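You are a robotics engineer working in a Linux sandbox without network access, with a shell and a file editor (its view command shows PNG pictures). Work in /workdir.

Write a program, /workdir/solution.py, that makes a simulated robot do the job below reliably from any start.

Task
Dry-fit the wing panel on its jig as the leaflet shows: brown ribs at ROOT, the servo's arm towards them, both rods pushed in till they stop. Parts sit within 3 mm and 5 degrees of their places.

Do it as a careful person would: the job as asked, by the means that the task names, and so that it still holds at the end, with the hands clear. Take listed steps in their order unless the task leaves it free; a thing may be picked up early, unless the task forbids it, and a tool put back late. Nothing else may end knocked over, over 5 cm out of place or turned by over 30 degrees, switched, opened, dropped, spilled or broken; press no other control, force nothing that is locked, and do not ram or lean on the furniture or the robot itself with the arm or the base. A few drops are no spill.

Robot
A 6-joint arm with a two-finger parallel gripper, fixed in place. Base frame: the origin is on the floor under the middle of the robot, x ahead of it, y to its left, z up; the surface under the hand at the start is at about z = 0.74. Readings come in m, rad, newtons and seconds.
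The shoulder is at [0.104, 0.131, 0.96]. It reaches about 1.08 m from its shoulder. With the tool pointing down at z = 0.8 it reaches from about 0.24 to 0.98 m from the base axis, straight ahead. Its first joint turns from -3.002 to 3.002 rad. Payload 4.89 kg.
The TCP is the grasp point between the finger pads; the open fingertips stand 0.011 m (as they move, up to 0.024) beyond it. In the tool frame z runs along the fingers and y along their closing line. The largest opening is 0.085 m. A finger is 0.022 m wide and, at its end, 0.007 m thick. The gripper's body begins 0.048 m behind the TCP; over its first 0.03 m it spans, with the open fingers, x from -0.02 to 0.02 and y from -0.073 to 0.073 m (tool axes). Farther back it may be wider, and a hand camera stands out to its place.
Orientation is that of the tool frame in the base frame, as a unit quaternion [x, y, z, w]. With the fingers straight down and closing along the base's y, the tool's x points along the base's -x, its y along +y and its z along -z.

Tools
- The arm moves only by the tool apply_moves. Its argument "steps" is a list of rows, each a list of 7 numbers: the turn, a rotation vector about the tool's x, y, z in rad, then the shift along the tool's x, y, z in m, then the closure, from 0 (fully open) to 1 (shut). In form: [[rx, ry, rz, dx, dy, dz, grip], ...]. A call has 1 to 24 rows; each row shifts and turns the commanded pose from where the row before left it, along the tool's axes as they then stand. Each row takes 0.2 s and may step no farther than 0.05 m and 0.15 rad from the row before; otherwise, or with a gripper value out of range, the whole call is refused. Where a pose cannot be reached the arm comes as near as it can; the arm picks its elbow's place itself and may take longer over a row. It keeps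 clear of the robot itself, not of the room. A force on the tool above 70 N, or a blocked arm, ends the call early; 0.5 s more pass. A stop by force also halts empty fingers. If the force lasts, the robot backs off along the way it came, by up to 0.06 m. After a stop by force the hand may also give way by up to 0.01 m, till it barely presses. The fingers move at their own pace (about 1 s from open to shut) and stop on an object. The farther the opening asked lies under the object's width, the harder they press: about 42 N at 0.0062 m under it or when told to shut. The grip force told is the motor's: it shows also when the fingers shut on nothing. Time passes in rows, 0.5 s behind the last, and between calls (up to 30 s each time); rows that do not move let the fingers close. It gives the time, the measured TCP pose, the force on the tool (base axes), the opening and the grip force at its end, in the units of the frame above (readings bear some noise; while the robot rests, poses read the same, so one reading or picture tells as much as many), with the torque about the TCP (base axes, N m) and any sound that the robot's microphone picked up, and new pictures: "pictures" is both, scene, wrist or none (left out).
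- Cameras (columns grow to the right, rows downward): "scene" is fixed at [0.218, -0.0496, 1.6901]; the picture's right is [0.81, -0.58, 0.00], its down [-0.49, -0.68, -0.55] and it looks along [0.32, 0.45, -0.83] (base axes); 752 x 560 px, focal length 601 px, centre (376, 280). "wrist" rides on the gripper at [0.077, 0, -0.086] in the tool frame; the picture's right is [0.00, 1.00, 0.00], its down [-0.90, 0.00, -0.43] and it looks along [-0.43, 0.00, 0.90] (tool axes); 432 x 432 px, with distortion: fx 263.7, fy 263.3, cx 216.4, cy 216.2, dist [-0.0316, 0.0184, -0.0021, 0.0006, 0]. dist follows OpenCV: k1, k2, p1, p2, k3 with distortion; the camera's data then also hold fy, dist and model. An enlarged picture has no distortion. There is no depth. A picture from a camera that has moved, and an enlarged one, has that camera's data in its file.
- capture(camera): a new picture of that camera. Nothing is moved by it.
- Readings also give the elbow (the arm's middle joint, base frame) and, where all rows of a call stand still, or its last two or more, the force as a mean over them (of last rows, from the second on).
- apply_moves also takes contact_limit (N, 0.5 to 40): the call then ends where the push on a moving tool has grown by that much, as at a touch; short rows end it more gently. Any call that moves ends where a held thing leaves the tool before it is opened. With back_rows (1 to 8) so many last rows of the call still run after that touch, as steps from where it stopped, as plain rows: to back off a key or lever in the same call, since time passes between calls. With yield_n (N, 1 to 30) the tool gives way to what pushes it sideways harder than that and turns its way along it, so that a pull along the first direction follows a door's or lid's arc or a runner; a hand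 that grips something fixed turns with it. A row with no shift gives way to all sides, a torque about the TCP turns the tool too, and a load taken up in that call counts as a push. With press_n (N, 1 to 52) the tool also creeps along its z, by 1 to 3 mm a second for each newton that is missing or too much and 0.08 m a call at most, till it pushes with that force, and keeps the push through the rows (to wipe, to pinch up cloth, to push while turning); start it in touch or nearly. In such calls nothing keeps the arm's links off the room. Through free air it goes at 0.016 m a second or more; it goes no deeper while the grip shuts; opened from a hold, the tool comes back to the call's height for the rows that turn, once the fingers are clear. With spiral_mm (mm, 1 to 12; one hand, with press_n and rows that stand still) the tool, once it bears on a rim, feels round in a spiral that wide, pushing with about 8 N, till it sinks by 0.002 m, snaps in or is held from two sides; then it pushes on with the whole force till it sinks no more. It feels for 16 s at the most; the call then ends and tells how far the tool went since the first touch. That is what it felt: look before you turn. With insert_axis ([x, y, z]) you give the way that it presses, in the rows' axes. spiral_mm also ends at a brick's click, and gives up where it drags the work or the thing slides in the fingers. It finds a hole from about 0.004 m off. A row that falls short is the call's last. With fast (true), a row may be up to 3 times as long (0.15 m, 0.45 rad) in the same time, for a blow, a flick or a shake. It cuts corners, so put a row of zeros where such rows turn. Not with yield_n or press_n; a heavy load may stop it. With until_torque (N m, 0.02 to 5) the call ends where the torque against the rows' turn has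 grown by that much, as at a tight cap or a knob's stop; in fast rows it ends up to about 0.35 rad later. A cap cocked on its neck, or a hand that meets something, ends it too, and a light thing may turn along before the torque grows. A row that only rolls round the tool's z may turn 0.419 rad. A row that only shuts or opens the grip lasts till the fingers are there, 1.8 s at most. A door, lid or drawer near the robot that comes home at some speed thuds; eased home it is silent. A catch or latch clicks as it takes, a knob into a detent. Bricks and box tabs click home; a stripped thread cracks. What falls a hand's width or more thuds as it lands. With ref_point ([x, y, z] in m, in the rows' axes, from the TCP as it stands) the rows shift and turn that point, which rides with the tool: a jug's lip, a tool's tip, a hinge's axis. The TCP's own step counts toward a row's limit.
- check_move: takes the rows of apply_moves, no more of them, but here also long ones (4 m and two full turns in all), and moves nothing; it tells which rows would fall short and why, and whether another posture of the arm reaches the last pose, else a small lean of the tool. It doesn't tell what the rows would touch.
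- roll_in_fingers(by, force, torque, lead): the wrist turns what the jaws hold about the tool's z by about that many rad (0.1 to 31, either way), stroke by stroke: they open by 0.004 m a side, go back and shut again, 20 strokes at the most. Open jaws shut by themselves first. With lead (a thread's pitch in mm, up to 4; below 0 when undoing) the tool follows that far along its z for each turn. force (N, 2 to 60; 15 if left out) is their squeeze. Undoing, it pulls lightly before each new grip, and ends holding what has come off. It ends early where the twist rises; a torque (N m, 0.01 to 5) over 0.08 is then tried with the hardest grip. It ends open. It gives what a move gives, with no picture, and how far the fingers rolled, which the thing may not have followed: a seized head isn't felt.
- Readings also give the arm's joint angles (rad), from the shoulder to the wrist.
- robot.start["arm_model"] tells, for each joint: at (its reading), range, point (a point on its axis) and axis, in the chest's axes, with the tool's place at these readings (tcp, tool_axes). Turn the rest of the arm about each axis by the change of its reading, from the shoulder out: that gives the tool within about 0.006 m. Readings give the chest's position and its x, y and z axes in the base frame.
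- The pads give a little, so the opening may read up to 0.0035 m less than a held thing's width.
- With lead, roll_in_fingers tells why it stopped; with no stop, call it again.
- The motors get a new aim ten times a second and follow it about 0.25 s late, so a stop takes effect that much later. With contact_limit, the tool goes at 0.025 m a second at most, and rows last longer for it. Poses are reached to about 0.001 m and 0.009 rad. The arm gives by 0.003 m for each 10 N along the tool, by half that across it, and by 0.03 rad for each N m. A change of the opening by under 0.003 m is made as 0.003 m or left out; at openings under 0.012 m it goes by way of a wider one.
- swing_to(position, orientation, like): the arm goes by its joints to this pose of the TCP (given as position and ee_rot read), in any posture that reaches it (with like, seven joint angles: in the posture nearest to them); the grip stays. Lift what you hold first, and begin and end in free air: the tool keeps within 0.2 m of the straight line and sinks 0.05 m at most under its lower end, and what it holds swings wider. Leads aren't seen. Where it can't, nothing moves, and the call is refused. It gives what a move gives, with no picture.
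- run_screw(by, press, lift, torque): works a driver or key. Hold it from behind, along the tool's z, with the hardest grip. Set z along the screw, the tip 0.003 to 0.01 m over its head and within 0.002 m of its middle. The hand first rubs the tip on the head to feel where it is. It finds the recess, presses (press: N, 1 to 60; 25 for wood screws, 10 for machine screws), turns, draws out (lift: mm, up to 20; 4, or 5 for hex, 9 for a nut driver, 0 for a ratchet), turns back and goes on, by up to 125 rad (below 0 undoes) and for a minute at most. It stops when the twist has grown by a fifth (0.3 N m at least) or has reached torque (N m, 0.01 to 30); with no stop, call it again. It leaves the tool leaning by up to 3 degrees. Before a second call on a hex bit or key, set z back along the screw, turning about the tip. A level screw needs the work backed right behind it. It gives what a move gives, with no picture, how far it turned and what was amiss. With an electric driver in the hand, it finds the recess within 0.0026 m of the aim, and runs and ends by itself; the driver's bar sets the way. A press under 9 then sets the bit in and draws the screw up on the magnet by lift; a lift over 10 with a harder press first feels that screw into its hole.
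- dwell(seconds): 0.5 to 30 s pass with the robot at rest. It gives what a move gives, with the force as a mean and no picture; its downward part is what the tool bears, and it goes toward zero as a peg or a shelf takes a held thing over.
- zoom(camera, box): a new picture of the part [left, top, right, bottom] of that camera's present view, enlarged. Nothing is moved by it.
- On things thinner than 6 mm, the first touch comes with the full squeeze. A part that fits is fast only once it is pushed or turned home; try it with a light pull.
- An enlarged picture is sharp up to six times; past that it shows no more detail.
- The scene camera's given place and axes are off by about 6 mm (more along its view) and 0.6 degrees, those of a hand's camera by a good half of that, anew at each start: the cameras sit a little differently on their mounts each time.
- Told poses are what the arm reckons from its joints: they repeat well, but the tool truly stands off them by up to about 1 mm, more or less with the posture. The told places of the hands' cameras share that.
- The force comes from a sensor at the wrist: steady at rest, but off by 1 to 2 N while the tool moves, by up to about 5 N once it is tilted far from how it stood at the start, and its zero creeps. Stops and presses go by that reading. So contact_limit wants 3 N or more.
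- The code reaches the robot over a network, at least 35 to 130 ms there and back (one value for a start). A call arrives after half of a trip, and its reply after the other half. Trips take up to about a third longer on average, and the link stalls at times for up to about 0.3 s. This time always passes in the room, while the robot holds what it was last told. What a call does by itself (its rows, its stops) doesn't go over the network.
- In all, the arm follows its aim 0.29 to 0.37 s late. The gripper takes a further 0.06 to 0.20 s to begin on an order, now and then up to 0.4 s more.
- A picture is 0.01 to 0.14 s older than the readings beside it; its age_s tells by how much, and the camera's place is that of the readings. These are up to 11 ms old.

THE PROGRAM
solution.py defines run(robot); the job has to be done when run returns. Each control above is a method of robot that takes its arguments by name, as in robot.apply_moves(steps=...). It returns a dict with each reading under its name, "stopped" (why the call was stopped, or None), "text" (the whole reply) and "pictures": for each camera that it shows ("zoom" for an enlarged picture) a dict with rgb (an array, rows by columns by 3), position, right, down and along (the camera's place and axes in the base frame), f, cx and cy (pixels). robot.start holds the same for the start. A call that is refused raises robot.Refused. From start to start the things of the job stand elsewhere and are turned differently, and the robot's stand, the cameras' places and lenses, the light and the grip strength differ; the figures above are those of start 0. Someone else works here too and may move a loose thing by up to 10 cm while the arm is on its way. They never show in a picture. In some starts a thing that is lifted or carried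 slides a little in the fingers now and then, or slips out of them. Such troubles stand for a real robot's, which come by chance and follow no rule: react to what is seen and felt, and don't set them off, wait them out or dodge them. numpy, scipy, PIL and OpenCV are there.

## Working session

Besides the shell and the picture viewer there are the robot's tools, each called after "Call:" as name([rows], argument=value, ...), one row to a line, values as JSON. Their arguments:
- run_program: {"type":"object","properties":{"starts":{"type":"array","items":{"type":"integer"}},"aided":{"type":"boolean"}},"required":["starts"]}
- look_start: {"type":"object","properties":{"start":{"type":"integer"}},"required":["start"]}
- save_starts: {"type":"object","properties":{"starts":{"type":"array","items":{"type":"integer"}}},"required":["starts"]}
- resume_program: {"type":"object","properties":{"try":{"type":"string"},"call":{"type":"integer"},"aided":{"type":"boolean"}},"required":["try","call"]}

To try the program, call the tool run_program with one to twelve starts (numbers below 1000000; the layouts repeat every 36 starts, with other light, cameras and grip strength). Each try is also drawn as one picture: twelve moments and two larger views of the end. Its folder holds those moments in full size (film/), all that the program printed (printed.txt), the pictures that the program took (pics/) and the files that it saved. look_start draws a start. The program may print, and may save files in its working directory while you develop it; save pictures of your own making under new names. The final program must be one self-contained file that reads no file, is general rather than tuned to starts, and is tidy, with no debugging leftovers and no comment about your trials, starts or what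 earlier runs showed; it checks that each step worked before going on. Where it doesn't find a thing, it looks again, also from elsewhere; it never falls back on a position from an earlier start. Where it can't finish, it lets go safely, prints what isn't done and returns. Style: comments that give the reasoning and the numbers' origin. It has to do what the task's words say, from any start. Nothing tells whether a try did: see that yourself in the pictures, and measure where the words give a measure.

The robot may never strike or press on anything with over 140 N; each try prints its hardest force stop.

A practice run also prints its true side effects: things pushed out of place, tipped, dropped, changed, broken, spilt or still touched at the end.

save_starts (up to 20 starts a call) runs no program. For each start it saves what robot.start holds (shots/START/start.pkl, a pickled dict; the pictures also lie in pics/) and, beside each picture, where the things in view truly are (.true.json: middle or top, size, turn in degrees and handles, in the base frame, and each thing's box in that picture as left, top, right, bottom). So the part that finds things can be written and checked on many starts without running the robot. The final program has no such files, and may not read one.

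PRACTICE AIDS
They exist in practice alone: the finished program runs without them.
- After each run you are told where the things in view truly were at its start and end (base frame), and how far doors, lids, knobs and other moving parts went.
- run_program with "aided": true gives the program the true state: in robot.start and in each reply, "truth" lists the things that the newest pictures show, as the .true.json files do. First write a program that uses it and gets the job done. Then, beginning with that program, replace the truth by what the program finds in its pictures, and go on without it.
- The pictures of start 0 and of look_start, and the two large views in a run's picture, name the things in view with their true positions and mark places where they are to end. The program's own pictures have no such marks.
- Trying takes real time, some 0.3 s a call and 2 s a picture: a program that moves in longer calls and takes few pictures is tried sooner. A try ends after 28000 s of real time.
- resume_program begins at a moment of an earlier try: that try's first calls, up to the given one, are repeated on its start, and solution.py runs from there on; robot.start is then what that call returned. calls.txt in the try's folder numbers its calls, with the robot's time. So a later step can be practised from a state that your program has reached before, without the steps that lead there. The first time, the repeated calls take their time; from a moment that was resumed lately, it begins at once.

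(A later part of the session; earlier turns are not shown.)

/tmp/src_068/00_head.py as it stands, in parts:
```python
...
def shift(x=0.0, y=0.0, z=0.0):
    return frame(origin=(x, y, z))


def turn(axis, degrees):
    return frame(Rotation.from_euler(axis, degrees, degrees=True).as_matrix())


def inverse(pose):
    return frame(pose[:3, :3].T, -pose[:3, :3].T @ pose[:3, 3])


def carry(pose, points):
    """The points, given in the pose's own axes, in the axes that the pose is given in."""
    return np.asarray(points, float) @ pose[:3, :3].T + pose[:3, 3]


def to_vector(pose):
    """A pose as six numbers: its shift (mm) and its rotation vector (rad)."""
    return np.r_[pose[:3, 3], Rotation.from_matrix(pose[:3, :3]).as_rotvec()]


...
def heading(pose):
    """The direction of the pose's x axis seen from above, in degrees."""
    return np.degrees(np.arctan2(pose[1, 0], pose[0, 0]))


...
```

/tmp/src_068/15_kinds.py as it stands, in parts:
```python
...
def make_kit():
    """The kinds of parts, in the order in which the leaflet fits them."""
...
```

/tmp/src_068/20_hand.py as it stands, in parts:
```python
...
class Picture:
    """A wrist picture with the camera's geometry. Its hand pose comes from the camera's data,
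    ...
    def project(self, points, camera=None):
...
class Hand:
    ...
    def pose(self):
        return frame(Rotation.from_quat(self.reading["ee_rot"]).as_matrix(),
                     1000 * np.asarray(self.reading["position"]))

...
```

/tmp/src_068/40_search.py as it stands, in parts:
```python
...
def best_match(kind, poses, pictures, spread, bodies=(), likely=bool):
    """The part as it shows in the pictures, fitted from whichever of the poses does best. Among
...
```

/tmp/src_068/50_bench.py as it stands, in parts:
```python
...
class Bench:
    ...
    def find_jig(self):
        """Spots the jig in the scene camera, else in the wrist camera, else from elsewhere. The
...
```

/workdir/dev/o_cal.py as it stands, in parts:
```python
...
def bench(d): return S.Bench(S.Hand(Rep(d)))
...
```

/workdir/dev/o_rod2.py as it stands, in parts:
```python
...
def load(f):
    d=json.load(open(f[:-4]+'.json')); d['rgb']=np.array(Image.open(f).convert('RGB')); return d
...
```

View /tmp/m.png

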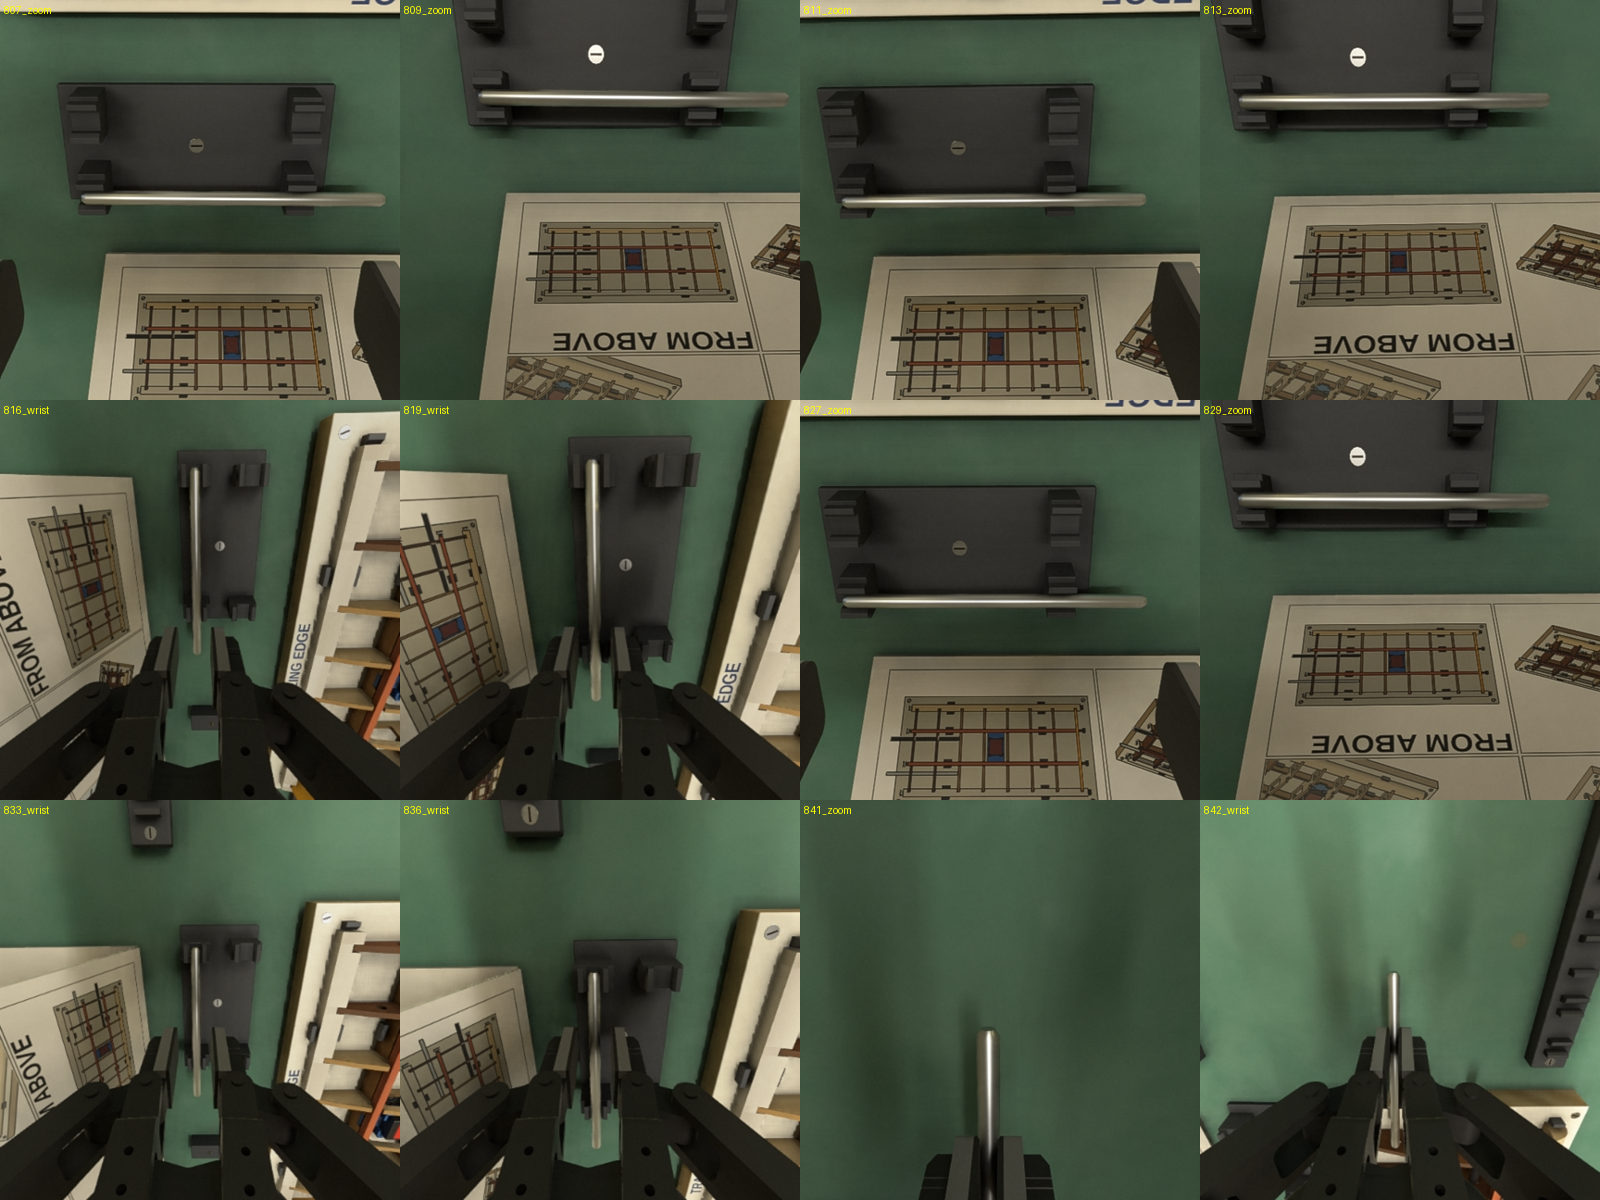

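```bash
cd /workdir; python3 - <<'EOF'
import glob,json,numpy as np
fs=sorted(glob.glob('runs/068_start28/pics/*.png'),key=lambda f:int(f.split('/')[-1].split('_')[0]))
for f in fs:
    n=int(f.split('/')[-1].split('_')[0])
    if 260<n<460:
        c=json.load(open(f[:-4]+'.json')); print(f.split('/')[-1][:-4],*np.round(np.array(c['position'])*1000).astype(int),end=' | ')
EOF
```

```text
262_wrist 496 380 879 | 264_wrist 497 380 879 | 266_wrist 497 380 877 | 269_wrist 496 382 870 | 274_zoom 573 282 956 | 276_zoom 574 403 980 | 278_zoom 823 514 937 | 281_zoom 707 544 962 | 284_wrist 710 465 901 | 287_wrist 710 465 855 | 293_zoom 574 304 902 | 294_wrist 574 304 902 | 296_wrist 573 303 895 | 298_wrist 574 302 886 | 303_zoom 474 378 969 | 305_zoom 594 378 993 | 308_zoom 571 544 947 | 310_zoom 558 651 971 | 311_zoom 558 651 971 | 314_wrist 488 642 917 | 317_wrist 487 643 874 | 323_zoom 494 226 910 | 324_wrist 494 226 910 | 326_wrist 494 226 902 | 328_wrist 494 226 897 | 331_wrist 494 226 895 | 332_zoom 494 226 895 | 333_wrist 494 226 895 | 335_wrist 492 224 898 | 337_wrist 494 225 902 | 339_wrist 494 226 903 | 341_wrist 494 226 903 | 343_wrist 494 226 895 | 346_wrist 493 228 894 | 347_zoom 493 228 894 | 348_wrist 493 228 894 | 350_wrist 493 227 898 | 352_wrist 493 228 902 | 354_wrist 494 226 903 | 356_wrist 494 226 895 | 359_wrist 494 224 893 | 360_zoom 494 224 893 | 361_wrist 494 224 893 | 363_wrist 492 225 899 | 365_wrist 493 225 902 | 367_wrist 493 225 893 | 369_wrist 492 227 892 | 370_zoom 492 227 892 | 371_wrist 492 227 892 | 382_zoom 313 380 938 | 384_zoom 434 380 962 | 385_zoom 434 380 962 | 387_zoom 382 380 987 | 388_zoom 382 380 987 | 390_zoom 525 380 1014 | 391_zoom 525 380 1014 | 394_zoom 536 380 984 | 395_zoom 536 380 984 | 397_zoom 679 380 1012 | 398_zoom 679 380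 1012 | 400_zoom 476 378 970 | 402_zoom 596 377 992 | 404_zoom 314 374 939 | 406_zoom 434 373 962 | 407_zoom 434 373 962 | 410_wrist 412 291 904 | 413_wrist 412 291 858 | 419_zoom 495 226 903 | 420_wrist 495 226 903 | 422_wrist 495 225 895 | 424_wrist 495 225 876 | 429_zoom 577 128 957 | 431_zoom 576 249 981 | 432_zoom 576 249 981 | 436_zoom 551 830 958 | 438_zoom 571 737 970 | 439_zoom 571 737 970 | 442_wrist 466 758 900 | 445_wrist 466 758 855 | 450_zoom 473 270 891 | 451_wrist 473 270 891 | 453_wrist 474 270 884 | 455_wrist 473 270 883 | 458_wrist 473 270 883 | 
```

```bash
cd /workdir; python3 - <<'EOF'
from PIL import Image, ImageDraw
n=['308_zoom','314_wrist','317_wrist','323_zoom','326_wrist','332_zoom','347_zoom','360_zoom','370_zoom','404_zoom','413_wrist','419_zoom']
M=Image.new('RGB',(1600,1200))
for i,k in enumerate(n):
    im=Image.open(f'runs/068_start28/pics/{k}.png').convert('RGB').resize((400,400)); ImageDraw.Draw(im).text((4,4),k,fill='yellow'); M.paste(im,(400*(i%4),400*(i//4)))
M.save('/tmp/m.png')
EOF
```

```text
(no output)
```

View /tmp/m.png

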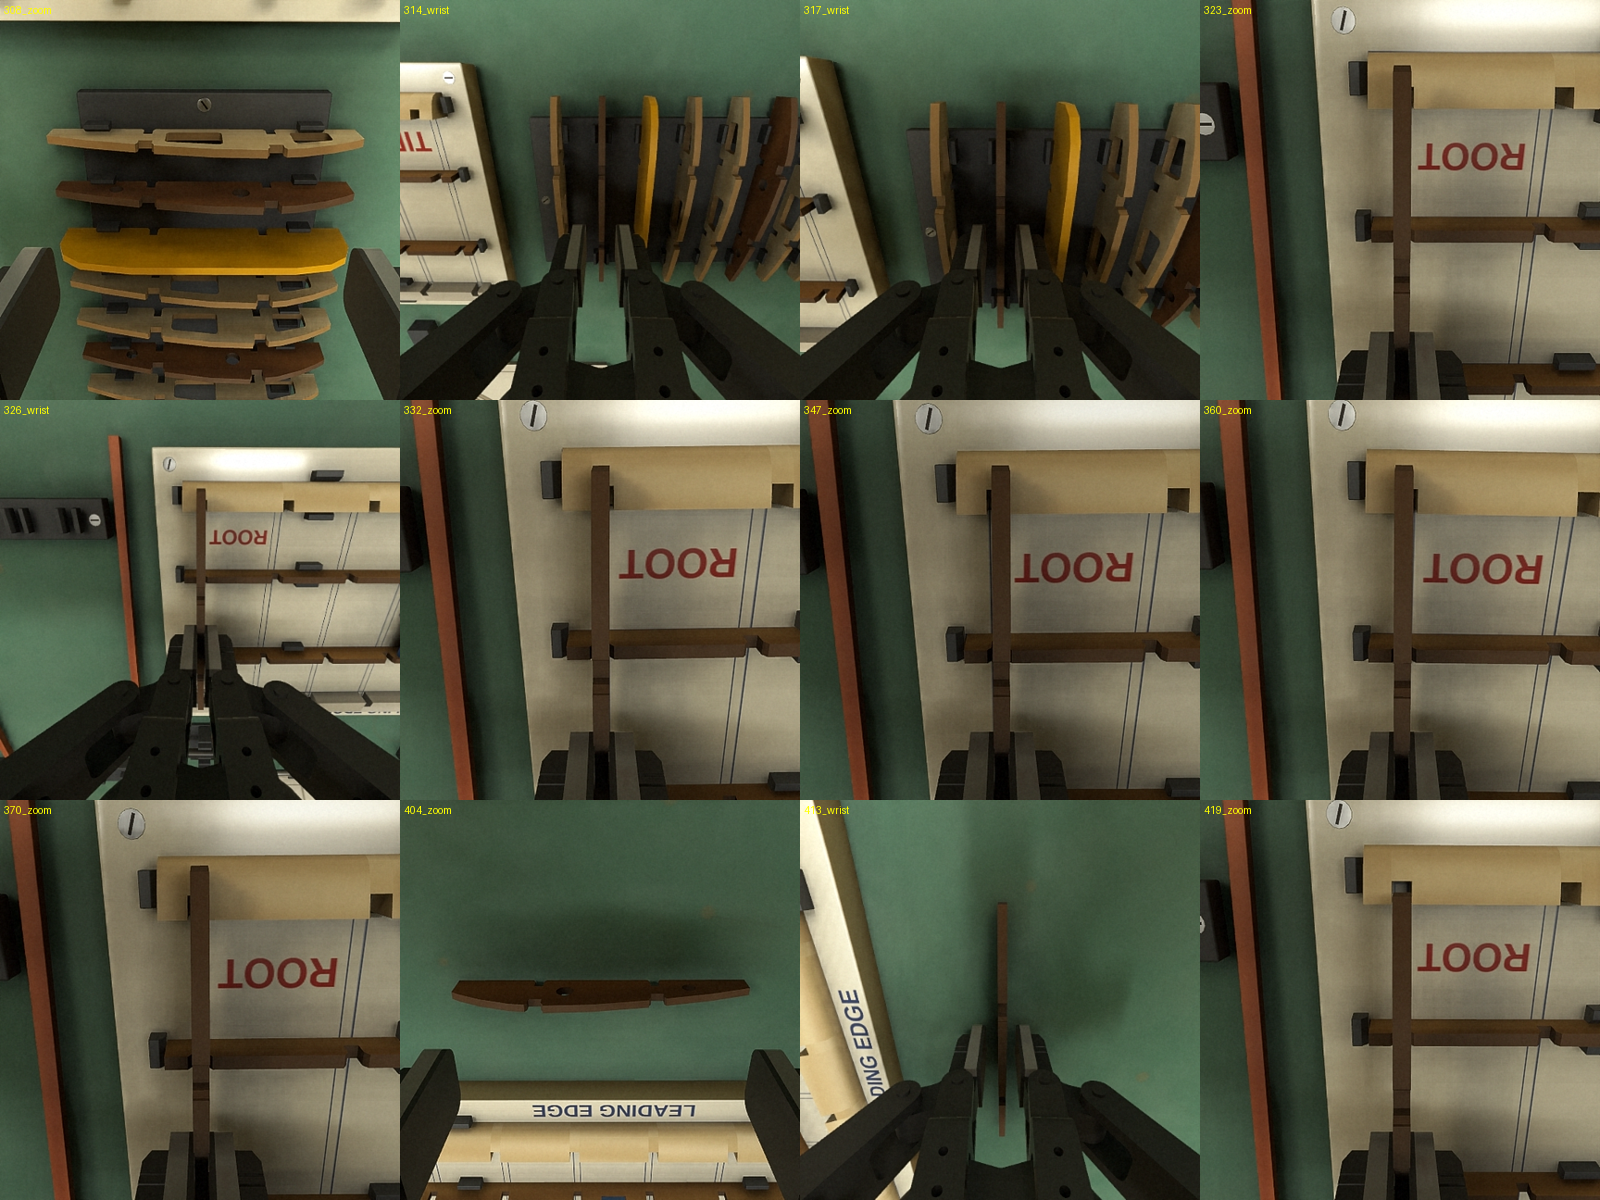

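```bash
cd /workdir; cat > /tmp/o28.py <<'EOF'
import sys; sys.path.insert(0,'/workdir/dev')
from o_cal import *
dbg=S.debug; S.debug=lambda *a:None
d='/workdir/runs/068_start28'; b=bench(d); b.find_jig(); h=b.hand
K={k.name:k for k in S.make_kit()}; k=K['brown rib']
def P(n,gap):
    h.reading=dict(h.reading,finger_gap=gap/1000); return S.Picture(load(f'{d}/pics/{n}.png'),h)
true=S.shift(569,643,748)@S.turn('z',S.heading(b.jig@k.places[0]))
m=S.best_match(k,[true],[P('308_zoom',85),P('310_zoom',85),P('311_zoom',85)],(2,2,2,1,1,1)); print(m.middle,m.edges)
g=P('317_wrist',16); held=S.inverse(g.hand)@m.pose; print('held',S.to_vector(held))
for n in ('323_zoom','332_zoom','370_zoom'):
  p=P(n,4); pose=p.hand@held; print(n)
  for dx,dz,pitch in [(0,0,0),(0,-4,0),(0,-8,0),(4,0,0),(-4,0,0),(8,0,0),(-8,0,0),(0,4,0),(0,0,4),(0,0,-4),(0,0,8),(0,0,-8)]:
    tip=S.shift(*p.hand[:3,3]); q=S.shift(dx,0,dz)@tip@S.turn('y',pitch)@S.inverse(tip)@pose
    r=S.best_match(k,[q],[p],(1,0.2,1.2,0.5,1,0.2)); print('  ',(dx,dz,pitch),'%.2f %.2f'%(r.edges,r.ends),S.to_vector(S.inverse(tip)@r.pose@S.inverse(pose)@tip)*[1,1,1,57,57,57])
EOF
python3 /tmp/o28.py
```

```text
[569.39 642.49 761.64] 0.6362523209938329
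held [-5.12 -0.07 39.6   0.    3.14 -0.01]
323_zoom
   (0, 0, 0) 0.62 0.31 [-0.01  0.19  0.04 -0.17  0.1  -0.03]
   (0, -4, 0) 0.59 0.29 [ 1.25  0.2  -3.08 -0.19  0.73 -0.02]
   (0, -8, 0) 0.49 0.30 [-1.1   0.19 -7.96 -0.13 -0.01 -0.08]
   (4, 0, 0) 0.60 0.31 [ 4.48  0.17  0.37 -0.14  0.32 -0.04]
   (-4, 0, 0) 0.64 0.35 [-4.91  0.19 -0.28 -0.18 -0.44 -0.02]
   (8, 0, 0) 0.55 0.24 [ 8.17  0.18  0.21 -0.16  0.19 -0.04]
   (-8, 0, 0) 0.63 0.32 [-6.82  0.17 -0.59 -0.15 -0.51 -0.02]
   (0, 4, 0) 0.57 0.27 [ 0.08  0.16  3.56 -0.13 -0.2  -0.03]
   (0, 0, 4) 0.60 0.32 [-0.01  0.17 -0.28 -0.15  3.94 -0.02]
   (0, 0, -4) 0.56 0.28 [-0.06  0.19  0.28 -0.16 -3.72 -0.04]
   (0, 0, 8) 0.56 0.32 [-0.11  0.16 -0.77 -0.15  7.54 -0.  ]
   (0, 0, -8) 0.51 0.28 [-0.63  0.22  0.09 -0.25 -7.85 -0.02]
332_zoom
   (0, 0, 0) 0.54 0.28 [ 0.16  0.09  0.36 -0.23  0.24  0.19]
   (0, -4, 0) 0.45 0.19 [ 0.87  0.04 -3.06 -0.14  0.61  0.13]
   (0, -8, 0) 0.39 0.27 [-0.74  0.01 -8.13 -0.01 -0.12 -0.01]
   (4, 0, 0) 0.51 0.26 [ 4.61  0.01  0.68 -0.17  0.51  0.18]
   (-4, 0, 0) 0.56 0.33 [-4.39  0.15  0.15 -0.23  0.26  0.19]
   (8, 0, 0) 0.45 0.20 [ 8.97 -0.04  0.73 -0.12  0.55  0.15]
   (-8, 0, 0) 0.54 0.28 [-6.77  0.16 -0.2  -0.27 -0.42  0.16]
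   (0, 4, 0) 0.53 0.25 [ 0.18  0.08  4.14 -0.22  0.13  0.2 ]
   (0, 0, 4) 0.54 0.30 [ 0.16  0.09  0.04 -0.21  4.03  0.2 ]
   (0, 0, -4) 0.44 0.24 [-0.1   0.04  0.03 -0.08 -3.98  0.06]
   (0, 0, 8) 0.51 0.32 [-1.26  0.1  -0.28 -0.14  7.9   0.18]
   (0, 0, -8) 0.42 0.21 [-0.75  0.05 -0.2  -0.05 -8.11  0.02]
370_zoom
   (0, 0, 0) 0.52 0.28 [ 1.17  0.07  0.84 -0.17  0.61  0.14]
   (0, -4, 0) 0.45 0.33 [-1.13  0.09 -4.3  -0.15 -0.27  0.08]
   (0, -8, 0) 0.40 0.29 [ 0.36  0.02 -7.43 -0.08  0.23  0.04]
   (4, 0, 0) 0.50 0.28 [ 5.33  0.04  0.97 -0.14  0.65  0.13]
   (-4, 0, 0) 0.56 0.32 [-3.99  0.15  1.   -0.26  0.8   0.19]
   (8, 0, 0) 0.48 0.27 [ 6.87  0.01 -0.49 -0.1  -0.36  0.11]
   (-8, 0, 0) 0.50 0.29 [-7.81  0.17  0.57 -0.32  0.4   0.2 ]
   (0, 4, 0) 0.55 0.31 [-0.17  0.13  3.93 -0.26  0.01  0.2 ]
   (0, 0, 4) 0.58 0.30 [ 1.05  0.14  0.86 -0.31  4.5   0.22]
   (0, 0, -4) 0.47 0.26 [ 0.43  0.05  0.54 -0.12 -3.77  0.08]
   (0, 0, 8) 0.62 0.36 [-1.24  0.19 -0.21 -0.33  7.93  0.26]
   (0, 0, -8) 0.44 0.25 [-1.39  0.07 -0.46 -0.1  -8.24  0.03]
```

```bash
cd /workdir; cat > /tmp/o28b.py <<'EOF'
exec(open('/tmp/o28.py').read().split("for n in ('323")[0])
from PIL import ImageDraw
M=Image.new('RGB',(1600,1100))
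i=0
for n,gap,poses in (('317_wrist',16,None),('323_zoom',4,1),('324_wrist',4,1),('332_zoom',4,1)):
  p=P(n,gap); pose=p.hand@held; W=p.rgb.shape[1]; sc=1100/W*(1 if 'zoom' in n else 1.6)
  im=Image.open(f'{d}/pics/{n}.png').convert('RGB').point(lambda v:int(255*(v/255)**.6)).resize((int(W*sc),)*2,Image.BICUBIC); dr=ImageDraw.Draw(im)
  c=k.solid.corners; c=c[c[:,1]>0]
  for u in (p.project(S.carry(pose,c))+.5)*sc: dr.ellipse([u[0]-2,u[1]-2,u[0]+2,u[1]+2],fill='cyan')
  o=0 if 'zoom' in n else 350
  M.paste(im.crop((im.size[0]//2-200,o,im.size[0]//2+200,o+1100)),(400*i,0)); i+=1
M.save('/tmp/m.png')
EOF
python3 /tmp/o28b.py
```

```text
[569.39 642.49 761.64] 0.6362523209938329
held [-5.12 -0.07 39.6   0.    3.14 -0.01]
```

View /tmp/m.png

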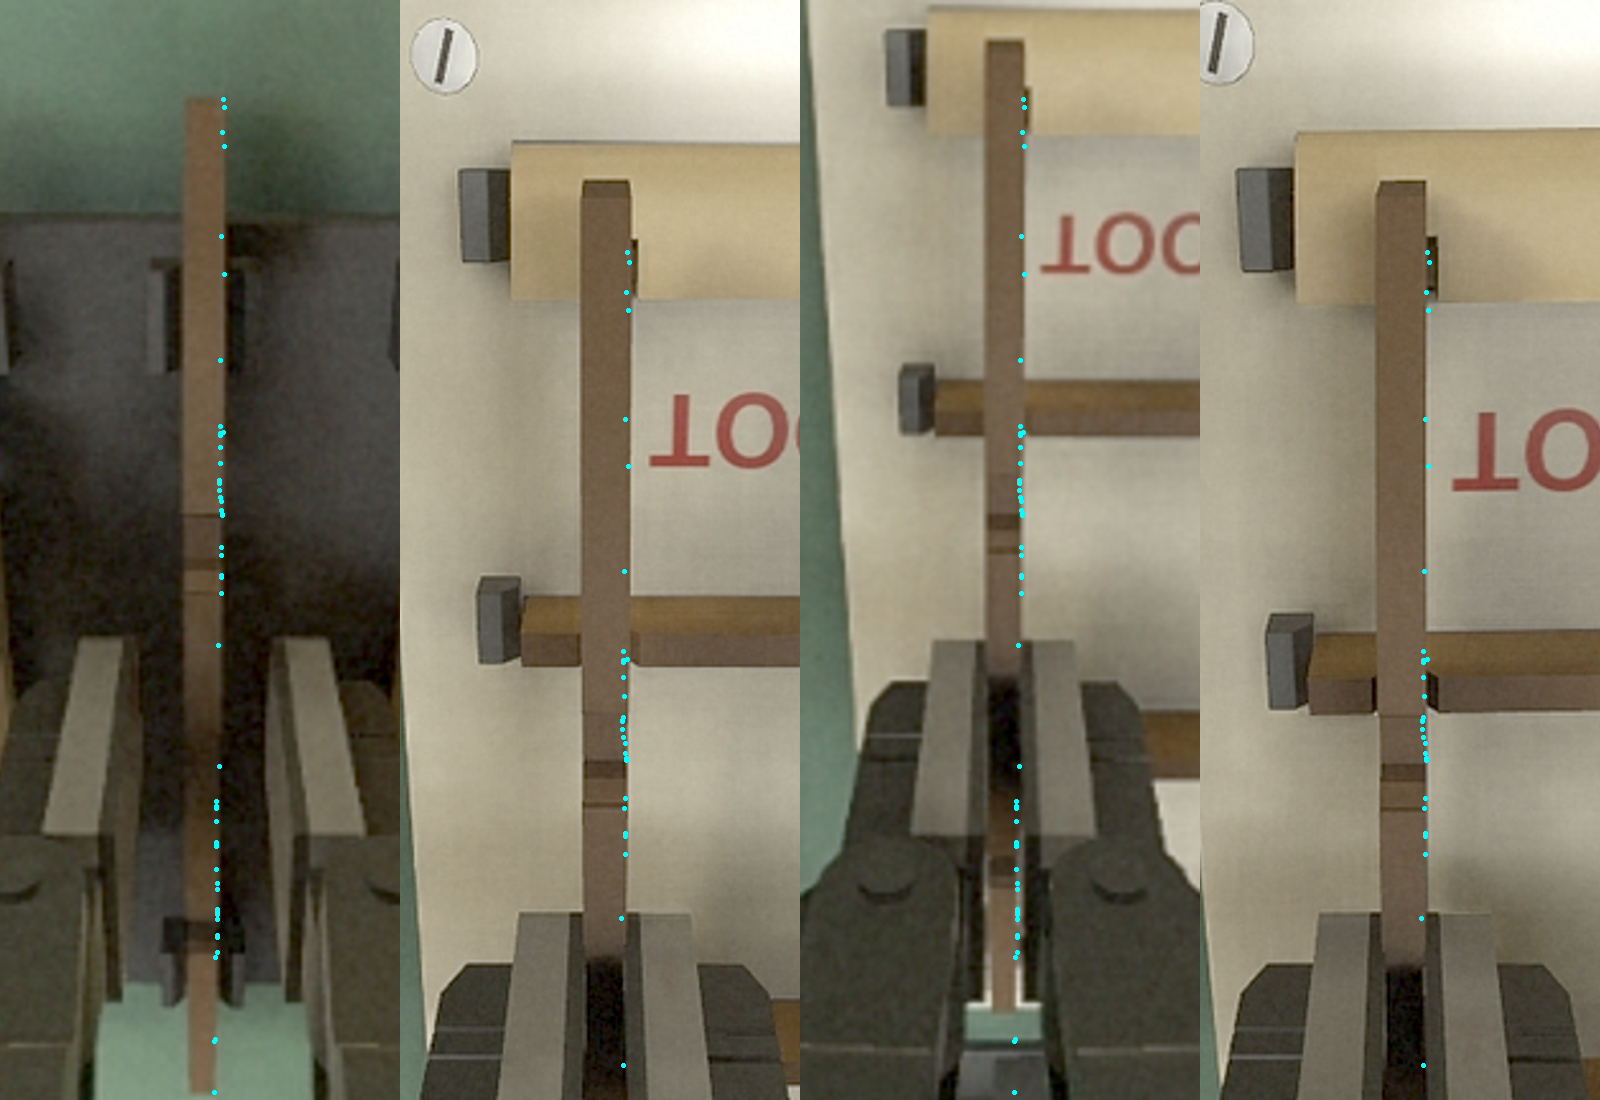

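```bash
cd /workdir; cat runs/05[5-9]_*/printed.txt runs/06*/printed.txt | grep -v "^ " | sed 's/the [a-z]* \(rib\|spar\|rod\|strip\|plate\|tray\)/the X/' | sort | uniq -c | sort -rn | head -20; ls -d runs/05[5-9]_* runs/06* | wc -l; cat > /tmp/o28c.py <<'EOF'
exec(open('/tmp/o28.py').read().split("for n in ('323")[0])
for n in ('323_zoom','332_zoom','370_zoom'):
  p=P(n,4); pose=p.hand@held; print(n)
  for pitch in (0,4,8,12,16,20,24,-8,-16):
   for dz in (0,-4):
    tip=S.shift(*(p.hand@S.shift(z=20))[:3,3]); q=S.shift(0,0,dz)@tip@S.turn('y',pitch)@S.inverse(tip)@pose
    r=S.best_match(k,[q],[p],(1,0.2,1.2,0.5,2.5,0.2)); print('  ',(pitch,dz),'%.2f %.2f'%(r.edges,r.ends),S.to_vector(S.inverse(tip)@r.pose@S.inverse(pose)@tip)*[1,1,1,57,57,57])
EOF
python3 /tmp/o28c.py
```

```text
     34 The wing panel is dry-fitted.
     15 Trying again: the X is not between the fingers.
      4 1160  420    -    -    -    -    -    -    -    -    -  360  380  380  420  460  500  580
      3 Trying again: the fingers shut on nothing at the X.
      3 Trying again: the X has turned between the fingers.
      3 1080  420    -    -    -    -    -    -    -    -    -  360  380  380  420  440  500  580
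      3 1020  420    -    -    -    -    -    -    -    -    -  360  380  360  400  440  480  580
      2 Trying again: there is no room for the fingers round the X.
      2 Trying again: the X will not go into its place.
      2 Stopped: the jig's lines don't agree between the views. Not fitted: slotted spar, slotted spar, leading edge strip, trailing edge strip, servo tray, servo, brown rib, brown rib, pale rib, pale rib, pale rib, pale rib, pale rib, tip plate, top spar, top spar, black rod, steel rod.
      1 wrist_torque: [0.05, 0.04, -0.01]
      1 would fall short: row 9, 10, 11, 12, 13 (row 9: the arm would meet the robot's body; short by 0.012 m and 0.052 rad; no clear posture reaches the last pose from here; it does with the tool turned by [-0.209, -0.157, 0.0] rad about the base axes)
      1 time_s: 2.6
      1 start t 860.3 [0. 0. 0.] [0. 0. 0.] F [0.4, -0.4, -0.7] stopped in row 16: the force on the tool changed by as much as was asked; the commanded pose now lies on the row's line, as far along as the tool got | ["joints allow a turn about the tool's z of: [5.585, -0.349]"]
      1 start t 597.2 [0. 0. 0.] [0. 0. 0.] F [-0.2, 0.3, 0.5] stopped in row 11: the force on the tool changed by as much as was asked; the commanded pose now lies on the row's line, as far along as the tool got | ["joints allow a turn about the tool's z of: [2.618, -3.316]"]
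      1 start t 574.7 [0. 0. 0.] [0. 0. 0.] F [0.4, 0.0, 1.3] stopped in row 15: the force on the tool changed by as much as was asked; the commanded pose now lies on the row's line, as far along as the tool got | ["joints allow a turn about the tool's z of: [2.793, -3.316]"]
      1 start t 1336.8 [0. 0. 0.] [0. 0. 0.] F [-0.3, 0.5, -0.3] None | ["joints allow a turn about the tool's z of: [4.538, -1.571]"]
      1 start t 1307.2 [0. 0. 0.] [0. 0. 0.] F [-0.1, -1.7, -0.8] stopped in row 15: the force on the tool changed by as much as was asked; the commanded pose now lies on the row's line, as far along as the tool got | ["joints allow a turn about the tool's z of: [4.538, -1.571]"]
      1 start t 1074.9 [0. 0. 0.] [0. 0. 0.] F [0.4, -0.1, 1.2] stopped in row 8: the force on the tool changed by as much as was asked; the commanded pose now lies on the row's line, as far along as the tool got | ["joints allow a turn about the tool's z of: [1.047, -5.061]"]
      1 spiral t 864.9 [-0.2 -0.9 -7.3] [ 0.3  -0.95 -0.28] F [1.0, -0.1, -0.9] stopped in row 2: it sank and bears again, or is held from two sides; the commanded pose is now the measured one | ["joints allow a turn about the tool's z of: [5.585, -0.349]", 'the tool went since the first touch: [-0.0001, -0.0007, -0.0068]']
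49
[569.39 642.49 761.64] 0.6362523209938329
held [-5.12 -0.07 39.6   0.    3.14 -0.01]
323_zoom
   (0, 0) 0.62 0.31 [-0.15  0.13  0.03 -0.17  0.46 -0.03]
   (0, -4) 0.60 0.31 [ 0.54  0.14 -3.37 -0.19  2.59 -0.02]
   (4, 0) 0.60 0.30 [-0.53  0.12 -0.44 -0.17  2.27 -0.02]
   (4, -4) 0.61 0.32 [ 0.07  0.13 -3.76 -0.18  4.46 -0.02]
   (8, 0) 0.57 0.28 [-0.81  0.12 -0.99 -0.17  5.29 -0.02]
   (8, -4) 0.60 0.29 [-0.61  0.12 -4.39 -0.18  6.78 -0.01]
   (12, 0) 0.55 0.30 [-0.92  0.11 -1.32 -0.16  8.1  -0.02]
   (12, -4) 0.58 0.31 [-0.39  0.13 -4.68 -0.19 10.25  0.  ]
   (16, 0) 0.43 0.28 [-0.79  0.1  -1.22 -0.03 12.59 -0.09]
   (16, -4) 0.54 0.30 [-0.84  0.13 -5.09 -0.19 11.99  0.  ]
   (20, 0) 0.41 0.35 [-0.31  0.18 -0.53 -0.29 18.42 -0.07]
   (20, -4) 0.48 0.37 [-0.98  0.13 -4.77 -0.2  17.39 -0.09]
   (24, 0) 0.33 0.34 [-0.46  0.12 -0.78 -0.13 21.33 -0.11]
   (24, -4) 0.41 0.36 [-0.    0.17 -4.37 -0.28 23.19 -0.08]
   (-8, 0) 0.54 0.28 [-0.49  0.13  0.34 -0.13 -6.9  -0.06]
   (-8, -4) 0.48 0.30 [-0.59  0.14 -3.57 -0.27 -6.78  0.03]
   (-16, 0) 0.46 0.31 [ -0.23   0.14   0.41  -0.01 -15.    -0.18]
   (-16, -4) 0.40 0.25 [  0.69   0.08  -3.17  -0.27 -13.67   0.09]
332_zoom
   (0, 0) 0.54 0.29 [-0.09  0.01  0.31 -0.21  0.84  0.19]
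   (0, -4) 0.45 0.21 [-0.42  0.   -3.69 -0.12  0.71  0.14]
   (4, 0) 0.53 0.29 [-0.73  0.02 -0.33 -0.24  3.22  0.2 ]
   (4, -4) 0.50 0.25 [ 0.17 -0.01 -3.47 -0.18  4.8   0.19]
   (8, 0) 0.53 0.28 [-1.15  0.02 -0.81 -0.28  5.08  0.21]
   (8, -4) 0.50 0.22 [ 0.23 -0.01 -3.8  -0.17  8.84  0.21]
   (12, 0) 0.43 0.25 [ 0.02 -0.01 -0.21 -0.12 10.96  0.15]
   (12, -4) 0.50 0.26 [-0.41 -0.01 -4.36 -0.21 10.89  0.22]
   (16, 0) 0.41 0.27 [-0.92  0.01 -0.63 -0.16 13.72  0.12]
   (16, -4) 0.47 0.31 [ 0.02 -0.02 -4.4  -0.28 14.77  0.21]
   (20, 0) 0.37 0.28 [-0.28 -0.01 -0.37 -0.17 18.74  0.11]
   (20, -4) 0.43 0.30 [-0.67 -0.03 -4.7  -0.27 17.28  0.18]
   (24, 0) 0.36 0.28 [-0.5  -0.   -0.55 -0.19 21.85  0.09]
   (24, -4) 0.40 0.29 [-0.51 -0.02 -4.45 -0.15 22.16  0.12]
   (-8, 0) 0.43 0.25 [-0.99  0.06 -0.38 -0.11 -9.45 -0.01]
   (-8, -4) 0.41 0.26 [-0.27  0.06 -3.76 -0.08 -7.41 -0.01]
   (-16, 0) 0.43 0.29 [ -0.41   0.06   0.48  -0.06 -14.97  -0.03]
   (-16, -4) 0.39 0.24 [  0.74   0.08  -2.98  -0.06 -13.32  -0.05]
370_zoom
   (0, 0) 0.53 0.31 [ 0.59  0.02  0.52 -0.16  2.1   0.16]
   (0, -4) 0.45 0.32 [-0.88  0.04 -4.24 -0.16 -0.86  0.07]
   (4, 0) 0.57 0.30 [-0.08  0.03  0.28 -0.28  4.4   0.22]
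   (4, -4) 0.49 0.26 [-0.25  0.01 -3.75 -0.14  4.55  0.15]
   (8, 0) 0.57 0.28 [-0.44  0.03 -0.31 -0.33  7.03  0.25]
   (8, -4) 0.52 0.30 [-0.74  0.01 -4.26 -0.21  6.97  0.2 ]
   (12, 0) 0.56 0.31 [-0.52  0.03 -0.72 -0.32 10.36  0.25]
   (12, -4) 0.54 0.27 [ 0.04  0.01 -4.01 -0.28 12.35  0.25]
   (16, 0) 0.51 0.34 [-0.14  0.02 -0.65 -0.36 13.7   0.24]
   (16, -4) 0.58 0.36 [-0.51  0.02 -4.45 -0.4  14.18  0.28]
   (20, 0) 0.47 0.34 [-0.64  0.01 -1.11 -0.42 16.52  0.21]
   (20, -4) 0.56 0.40 [-0.63  0.01 -4.89 -0.41 17.53  0.28]
   (24, 0) 0.36 0.26 [-0.22  0.07 -0.19 -0.38 23.07  0.11]
   (24, -4) 0.45 0.32 [-0.68  0.01 -4.71 -0.4  21.24  0.2 ]
   (-8, 0) 0.48 0.31 [-0.46  0.04  0.17 -0.13 -7.7   0.04]
   (-8, -4) 0.42 0.28 [ 0.16  0.01 -3.25 -0.05 -6.54  0.01]
   (-16, 0) 0.43 0.26 [  0.88   0.07   0.96  -0.11 -13.79  -0.01]
   (-16, -4) 0.39 0.24 [  1.27   0.08  -2.79  -0.1  -12.63  -0.02]
```

```bash
cd /workdir; cat > /tmp/o28d.py <<'EOF'
exec(open('/tmp/o28.py').read().split("for n in ('323")[0])
for n in ('323_zoom',):
  p=P(n,4); pose=p.hand@held; print(n); R=[]
  for pitch in (0,4,8,12,16,20):
   for dx in (2,0,-2,-4,-6,-8):
    for dz in (0,-4):
     tip=S.shift(*p.hand[:3,3]); q=S.shift(dx,0,dz)@tip@S.turn('y',pitch)@S.inverse(tip)@pose
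     r=S.best_match(k,[q],[p],(1,0.2,1.2,0.5,1,0.2)); R.append((r.edges,r.ends,(pitch,dx,dz),S.to_vector(S.inverse(tip)@r.pose@S.inverse(pose)@tip)*[1,1,1,57,57,57]))
  for r in sorted(R,key=lambda r:-r[0])[:8]+[None]+sorted(R,key=lambda r:-r[1])[:8]: print(r and ('%.2f %.2f'%r[:2],*r[2:]))
EOF
python3 /tmp/o28d.py; sed -n 1,198p src/30_fit.py
```

```text
[569.39 642.49 761.64] 0.6362523209938329
held [-5.12 -0.07 39.6   0.    3.14 -0.01]
323_zoom
('0.68 0.40', (4, -4, 0), array([-4.03,  0.18, -1.02, -0.15,  3.13, -0.01]))
('0.67 0.40', (4, -2, -4), array([-3.05,  0.2 , -3.83, -0.2 ,  4.48, -0.  ]))
('0.66 0.42', (4, -4, -4), array([-3.09,  0.2 , -3.3 , -0.19,  4.5 , -0.  ]))
('0.66 0.36', (8, 0, -4), array([-1.29,  0.21, -4.47, -0.21,  7.77,  0.01]))
('0.66 0.38', (0, -6, 0), array([-6.29,  0.18, -0.37, -0.17, -0.35, -0.02]))
('0.66 0.40', (0, -6, -4), array([-5.95,  0.2 , -3.13, -0.2 ,  0.13, -0.02]))
('0.65 0.35', (8, -2, -4), array([-1.59,  0.2 , -4.57, -0.2 ,  7.35,  0.01]))
('0.64 0.35', (0, -4, 0), array([-4.91,  0.19, -0.28, -0.18, -0.44, -0.02]))
None
('0.66 0.42', (4, -4, -4), array([-3.09,  0.2 , -3.3 , -0.19,  4.5 , -0.  ]))
('0.68 0.40', (4, -4, 0), array([-4.03,  0.18, -1.02, -0.15,  3.13, -0.01]))
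('0.66 0.40', (0, -6, -4), array([-5.95,  0.2 , -3.13, -0.2 ,  0.13, -0.02]))
('0.67 0.40', (4, -2, -4), array([-3.05,  0.2 , -3.83, -0.2 ,  4.48, -0.  ]))
('0.45 0.39', (20, 2, -4), array([ 3.03,  0.22, -4.42, -0.23, 19.85, -0.09]))
('0.60 0.38', (8, -2, 0), array([-1.81,  0.18, -1.2 , -0.16,  7.02, -0.  ]))
('0.51 0.38', (16, 2, -4), array([ 1.94,  0.17, -4.5 , -0.13, 15.7 , -0.1 ]))
('0.66 0.38', (0, -6, 0), array([-6.29,  0.18, -0.37, -0.17, -0.35, -0.02]))
# ---------------------------------------------------------------------------------------------
# Fitting a solid to pictures
# ---------------------------------------------------------------------------------------------

STEP = 0.5                                      # px between the samples of a colour profile


def likeness(tints, colours):
    """How near tints lie to a path of colours, from 0 to 1. Light varies the brightness far more
    than the hue, and strong hues more than weak ones."""
    best = 0
    for start, end in zip(np.float32(colours), np.float32(colours)[1:]):
        leeway = np.float32((0.06, 0.08, 0.3)) + np.abs(start + end) * np.float32((0.07, 0.07, 0))
        way, off = (end - start) / leeway, (tints - start) / leeway
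        off -= np.clip(off @ way / (way @ way), 0, 1)[..., None] * way
        best = np.maximum(best, 1 / (1 + ((off ** 2).sum(-1) / 3) ** 2))
    return best


class Marks:
    """Model points in one picture, and for each the few places across its edge where the
    picture shows an edge (or a printed line): offsets in px, and strengths from 0 to 1."""

    def __init__(self, picture, pose, points, tangents, reach):
        self.picture, self.points = picture, points
        world = carry(pose, points)
        self.pixels = picture.project(world)
        along = picture.project(world + 0.5 * tangents @ pose[:3, :3].T) - self.pixels
        self.normals = unit(along[:, ::-1] * (1, -1))
        # The few edges that cross a part's length are all that fixes it lengthwise.
        self.crossing = np.abs(tangents[:, 0]) < 0.7
        self.reach = reach
        steps = int(np.ceil((reach + 3) / STEP))
        self.grid = np.arange(-steps, steps + 1) * STEP
        line = self.pixels[:, None] + self.grid[:, None] * self.normals[:, None]
        self.profiles = np.mean([picture.colours(line + k * unit(along)[:, None])
                                 for k in (-1, 0, 1)], 0)
        self.inside = ((line > 0) & (line < picture.limit + 2)).all(-1)

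    def shifted(self, values, pixels):
        return np.roll(values, -int(pixels / STEP), 1)

    def keep_peaks(self, response, strength):
        before, after = np.roll(response, 1, 1), np.roll(response, -1, 1)
        peak = (response > before) & (response >= after) & (np.abs(self.grid) <= self.reach)
        between = (before - after) / (2 * np.minimum(before + after - 2 * response, -1e-6))
        strength = strength * peak * self.inside
        best = np.argsort(-strength, 1)[:, :2 + int(self.reach / 3)]
        self.offsets = np.take_along_axis(self.grid + STEP * between, best, 1)
        self.strengths = np.take_along_axis(strength, best, 1)
        return self


def edge_marks(picture, solid, pose, paint, bodies, reach):
    """Marks on the solid's visible edges. They count the more, the better the colours on their
    two sides agree with where the solid is."""
    world = carry(pose, solid.points)
    eye = carry(inverse(pose), picture.eye)
    rays = solid.points - eye
    sideways = np.cross(unit(rays), solid.tangents)
    seen = np.linalg.norm(sideways, axis=1) > 0.3           # an edge seen end on has no direction
    seen[seen] = picture.sees(world[seen], [*bodies, (solid, pose)])
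    points, tangents, sideways = solid.points[seen], solid.tangents[seen], unit(sideways[seen])
    # An edge is part of the outline if the solid lies on just one side of it.
    step = 0.2 if solid.smooth else 0.5
    covered = np.array([solid.blocks(points + side * step * sideways + 0.2 * rays[seen], eye)
                        for side in (-1, 1)])
    used = covered[0] != covered[1] if solid.smooth else np.ones(len(points), bool)
    if used.sum() < 6:
        return None
    marks = Marks(picture, pose, points[used], tangents[used], reach)
    towards = picture.project(carry(pose, (points + sideways)[used])) - marks.pixels
    covered = np.where((towards * marks.normals).sum(1) > 0, covered[:, used], covered[::-1, used])
    marks.outline = covered[0] != covered[1]

    ahead, behind = marks.shifted(marks.profiles, 1), marks.shifted(marks.profiles, -1)
    change = np.linalg.norm(ahead - behind, axis=2)
    # Contrast, with a floor that keeps the grain in dark places from counting.
    contrast = change / (np.linalg.norm(marks.profiles, axis=2) + 60)
    strength = contrast ** 2 / (contrast ** 2 + 0.07 ** 2)
    if paint:
        alike = paint(pose, marks.points, picture.owner.tint(marks.profiles))
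        sides = [np.maximum(marks.shifted(alike, 1.5 * side), marks.shifted(alike, 2.5 * side))
                 for side in (-1, 1)]
        inner = np.where(covered[0][:, None], sides[0], sides[1])
        outer = np.where(covered[0][:, None], sides[1], sides[0])
        strength *= np.where(marks.outline[:, None], (0.1 + 0.9 * inner) * (1 - 0.5 * outer),
                             0.05 + 0.45 * np.minimum(*sides))
    return marks.keep_peaks(change, strength)


def line_marks(picture, pose, bodies, reach):
    """Marks on the thin dark lines that are printed on the jig."""
    points, tangents = JIG_LINES
    seen = picture.sees(carry(pose, points + (0, 0, 0.05)), [*bodies, (JIG, pose)])
    if seen.sum() < 6:
        return None
    marks = Marks(picture, pose, points[seen], tangents[seen], reach)
    red = marks.profiles[..., 0] + 10                       # blue ink is darkest in the red
    before, after = marks.shifted(red, -2), marks.shifted(red, 2)
    depth = np.maximum(1 - red / np.minimum(before, after), 0)
    marks.outline = np.ones(seen.sum(), bool)
    return marks.keep_peaks(before + after - 2 * red, depth ** 2 / (depth ** 2 + 0.04 ** 2))


@dataclass
class Evidence:
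    """How well a model's points lie on the edges in the pictures."""
    share: float = 0.0              # of all points, weighted
    crossing: float = 0.0           # of those on its ends and notches
    count: int = 0

    @property
    def surplus(self):
        """How many more points lie on an edge than would by chance (about 15 in 100)."""
        return (self.share - 0.15) * self.count


def solve(marks, project, sigmas, start, tries):
    """The small change (a vector, with prior spread sigmas about zero) that lays the points on
    their marks, and the evidence for it.

    project(marks, change) gives the points' pixels; the marks were taken at the change start."""
    def across(change):
        return np.concatenate([((project(m, change) - m.pixels) * m.normals).sum(1) for m in marks])

    slopes = np.transpose([across(start + 0.01 * step) / 0.01 for step in np.diag(sigmas)])
    offsets = np.concatenate([m.offsets for m in marks]) + (slopes @ (start / sigmas))[:, None]
    strengths = np.concatenate([m.strengths for m in marks])
    crossing = np.concatenate([m.crossing for m in marks])
    # Crossing edges weigh more, up to half of the whole.
    weights = np.where(crossing, np.clip((~crossing).sum() / max(crossing.sum(), 1), 1, 5), 1)
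    weights *= np.where(np.concatenate([m.outline for m in marks]), 1, 0.5)

    def support(changes, blur):
        misses = offsets - (changes @ slopes.T)[..., None]
        return strengths * np.exp(-0.5 * (misses / blur) ** 2)

    def settle(change, blur):
        for blur in np.geomspace(blur, 0.5, 8):
            pull = support(change, blur)
            total = pull.sum(1)
            targets = (pull * offsets).sum(1) / (total + 1e-9)
            # Neighbouring marks share their errors, so each counts as if good to 2 px only.
            trust = (weights * total / (total + 0.15) * np.minimum(strengths.max(1) * 2, 1)
                     / (1.5 + blur) ** 2)
            change = np.linalg.solve(slopes.T @ (slopes * trust[:, None]) + np.eye(len(sigmas)),
                                     slopes.T @ (trust * targets))
        return change

    def share(change):
        return support(change, 0.8).max(1) @ weights / weights.sum()

    def best_of(guesses, blur, count):
        rough = support(guesses, blur).max(2) @ weights
        return [settle(guess, blur) for guess in guesses[np.argsort(-rough)[:count]]]

    def merit(change):
        return share(change) * (1 - 0.004 * change @ change)

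    blur = max(marks[0].reach / 4, 0.8)
    best = settle(start / sigmas, blur)
    if tries:
        draws = np.random.default_rng(0).normal(size=(200, len(sigmas)))
        best = max([best, *best_of(draws, blur, tries)], key=merit)
        # Long edges leave the first coordinate open, so that one is scanned by itself.
        scan = np.array([[first, *best[1:]] for first in np.linspace(-3, 3, 41)])
        best = max([best, *best_of(scan, 1, 2)], key=merit)
    found = support(best, 0.8).max(1)
    evidence = Evidence(share(best), found @ crossing / max(crossing.sum(), 1), len(found))
    return best * sigmas, evidence


def fit(solid, paint, pose, pictures, spread, bodies=(), tries=3):
    """The solid's pose refined in the pictures, and the evidence for it.
    spread: how far it may be off, along (mm) and about (degrees) its own axes."""
    sigmas = np.r_[spread[:3], np.radians(spread[3:])]
    middle = shift(*solid.middle)

    def moved(change):
        return pose @ middle @ from_vector(change) @ inverse(middle)

    def project(marks, change):
        return marks.picture.project(carry(moved(change), marks.points))

    # The first search covers twice the spread, as the nearest picture shows it.
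    scale = max(p.focal[0] / np.linalg.norm(p.eye - carry(pose, solid.middle)) for p in pictures)
    stray = max(*sigmas[:3], *(sigmas[4:] * solid.size[0] / 3))
    change = np.zeros(6)
    for reach, count in ((np.clip(2 * scale * stray, 3, 20), tries), (3, 0)):
        marks = [edge_marks(p, solid, moved(change), paint, bodies, reach) for p in pictures]
        marks = [m for m in marks if m]
        if not marks:
            return pose, Evidence()
        change, evidence = solve(marks, project, sigmas, change, count)
    return moved(change), evidence
```

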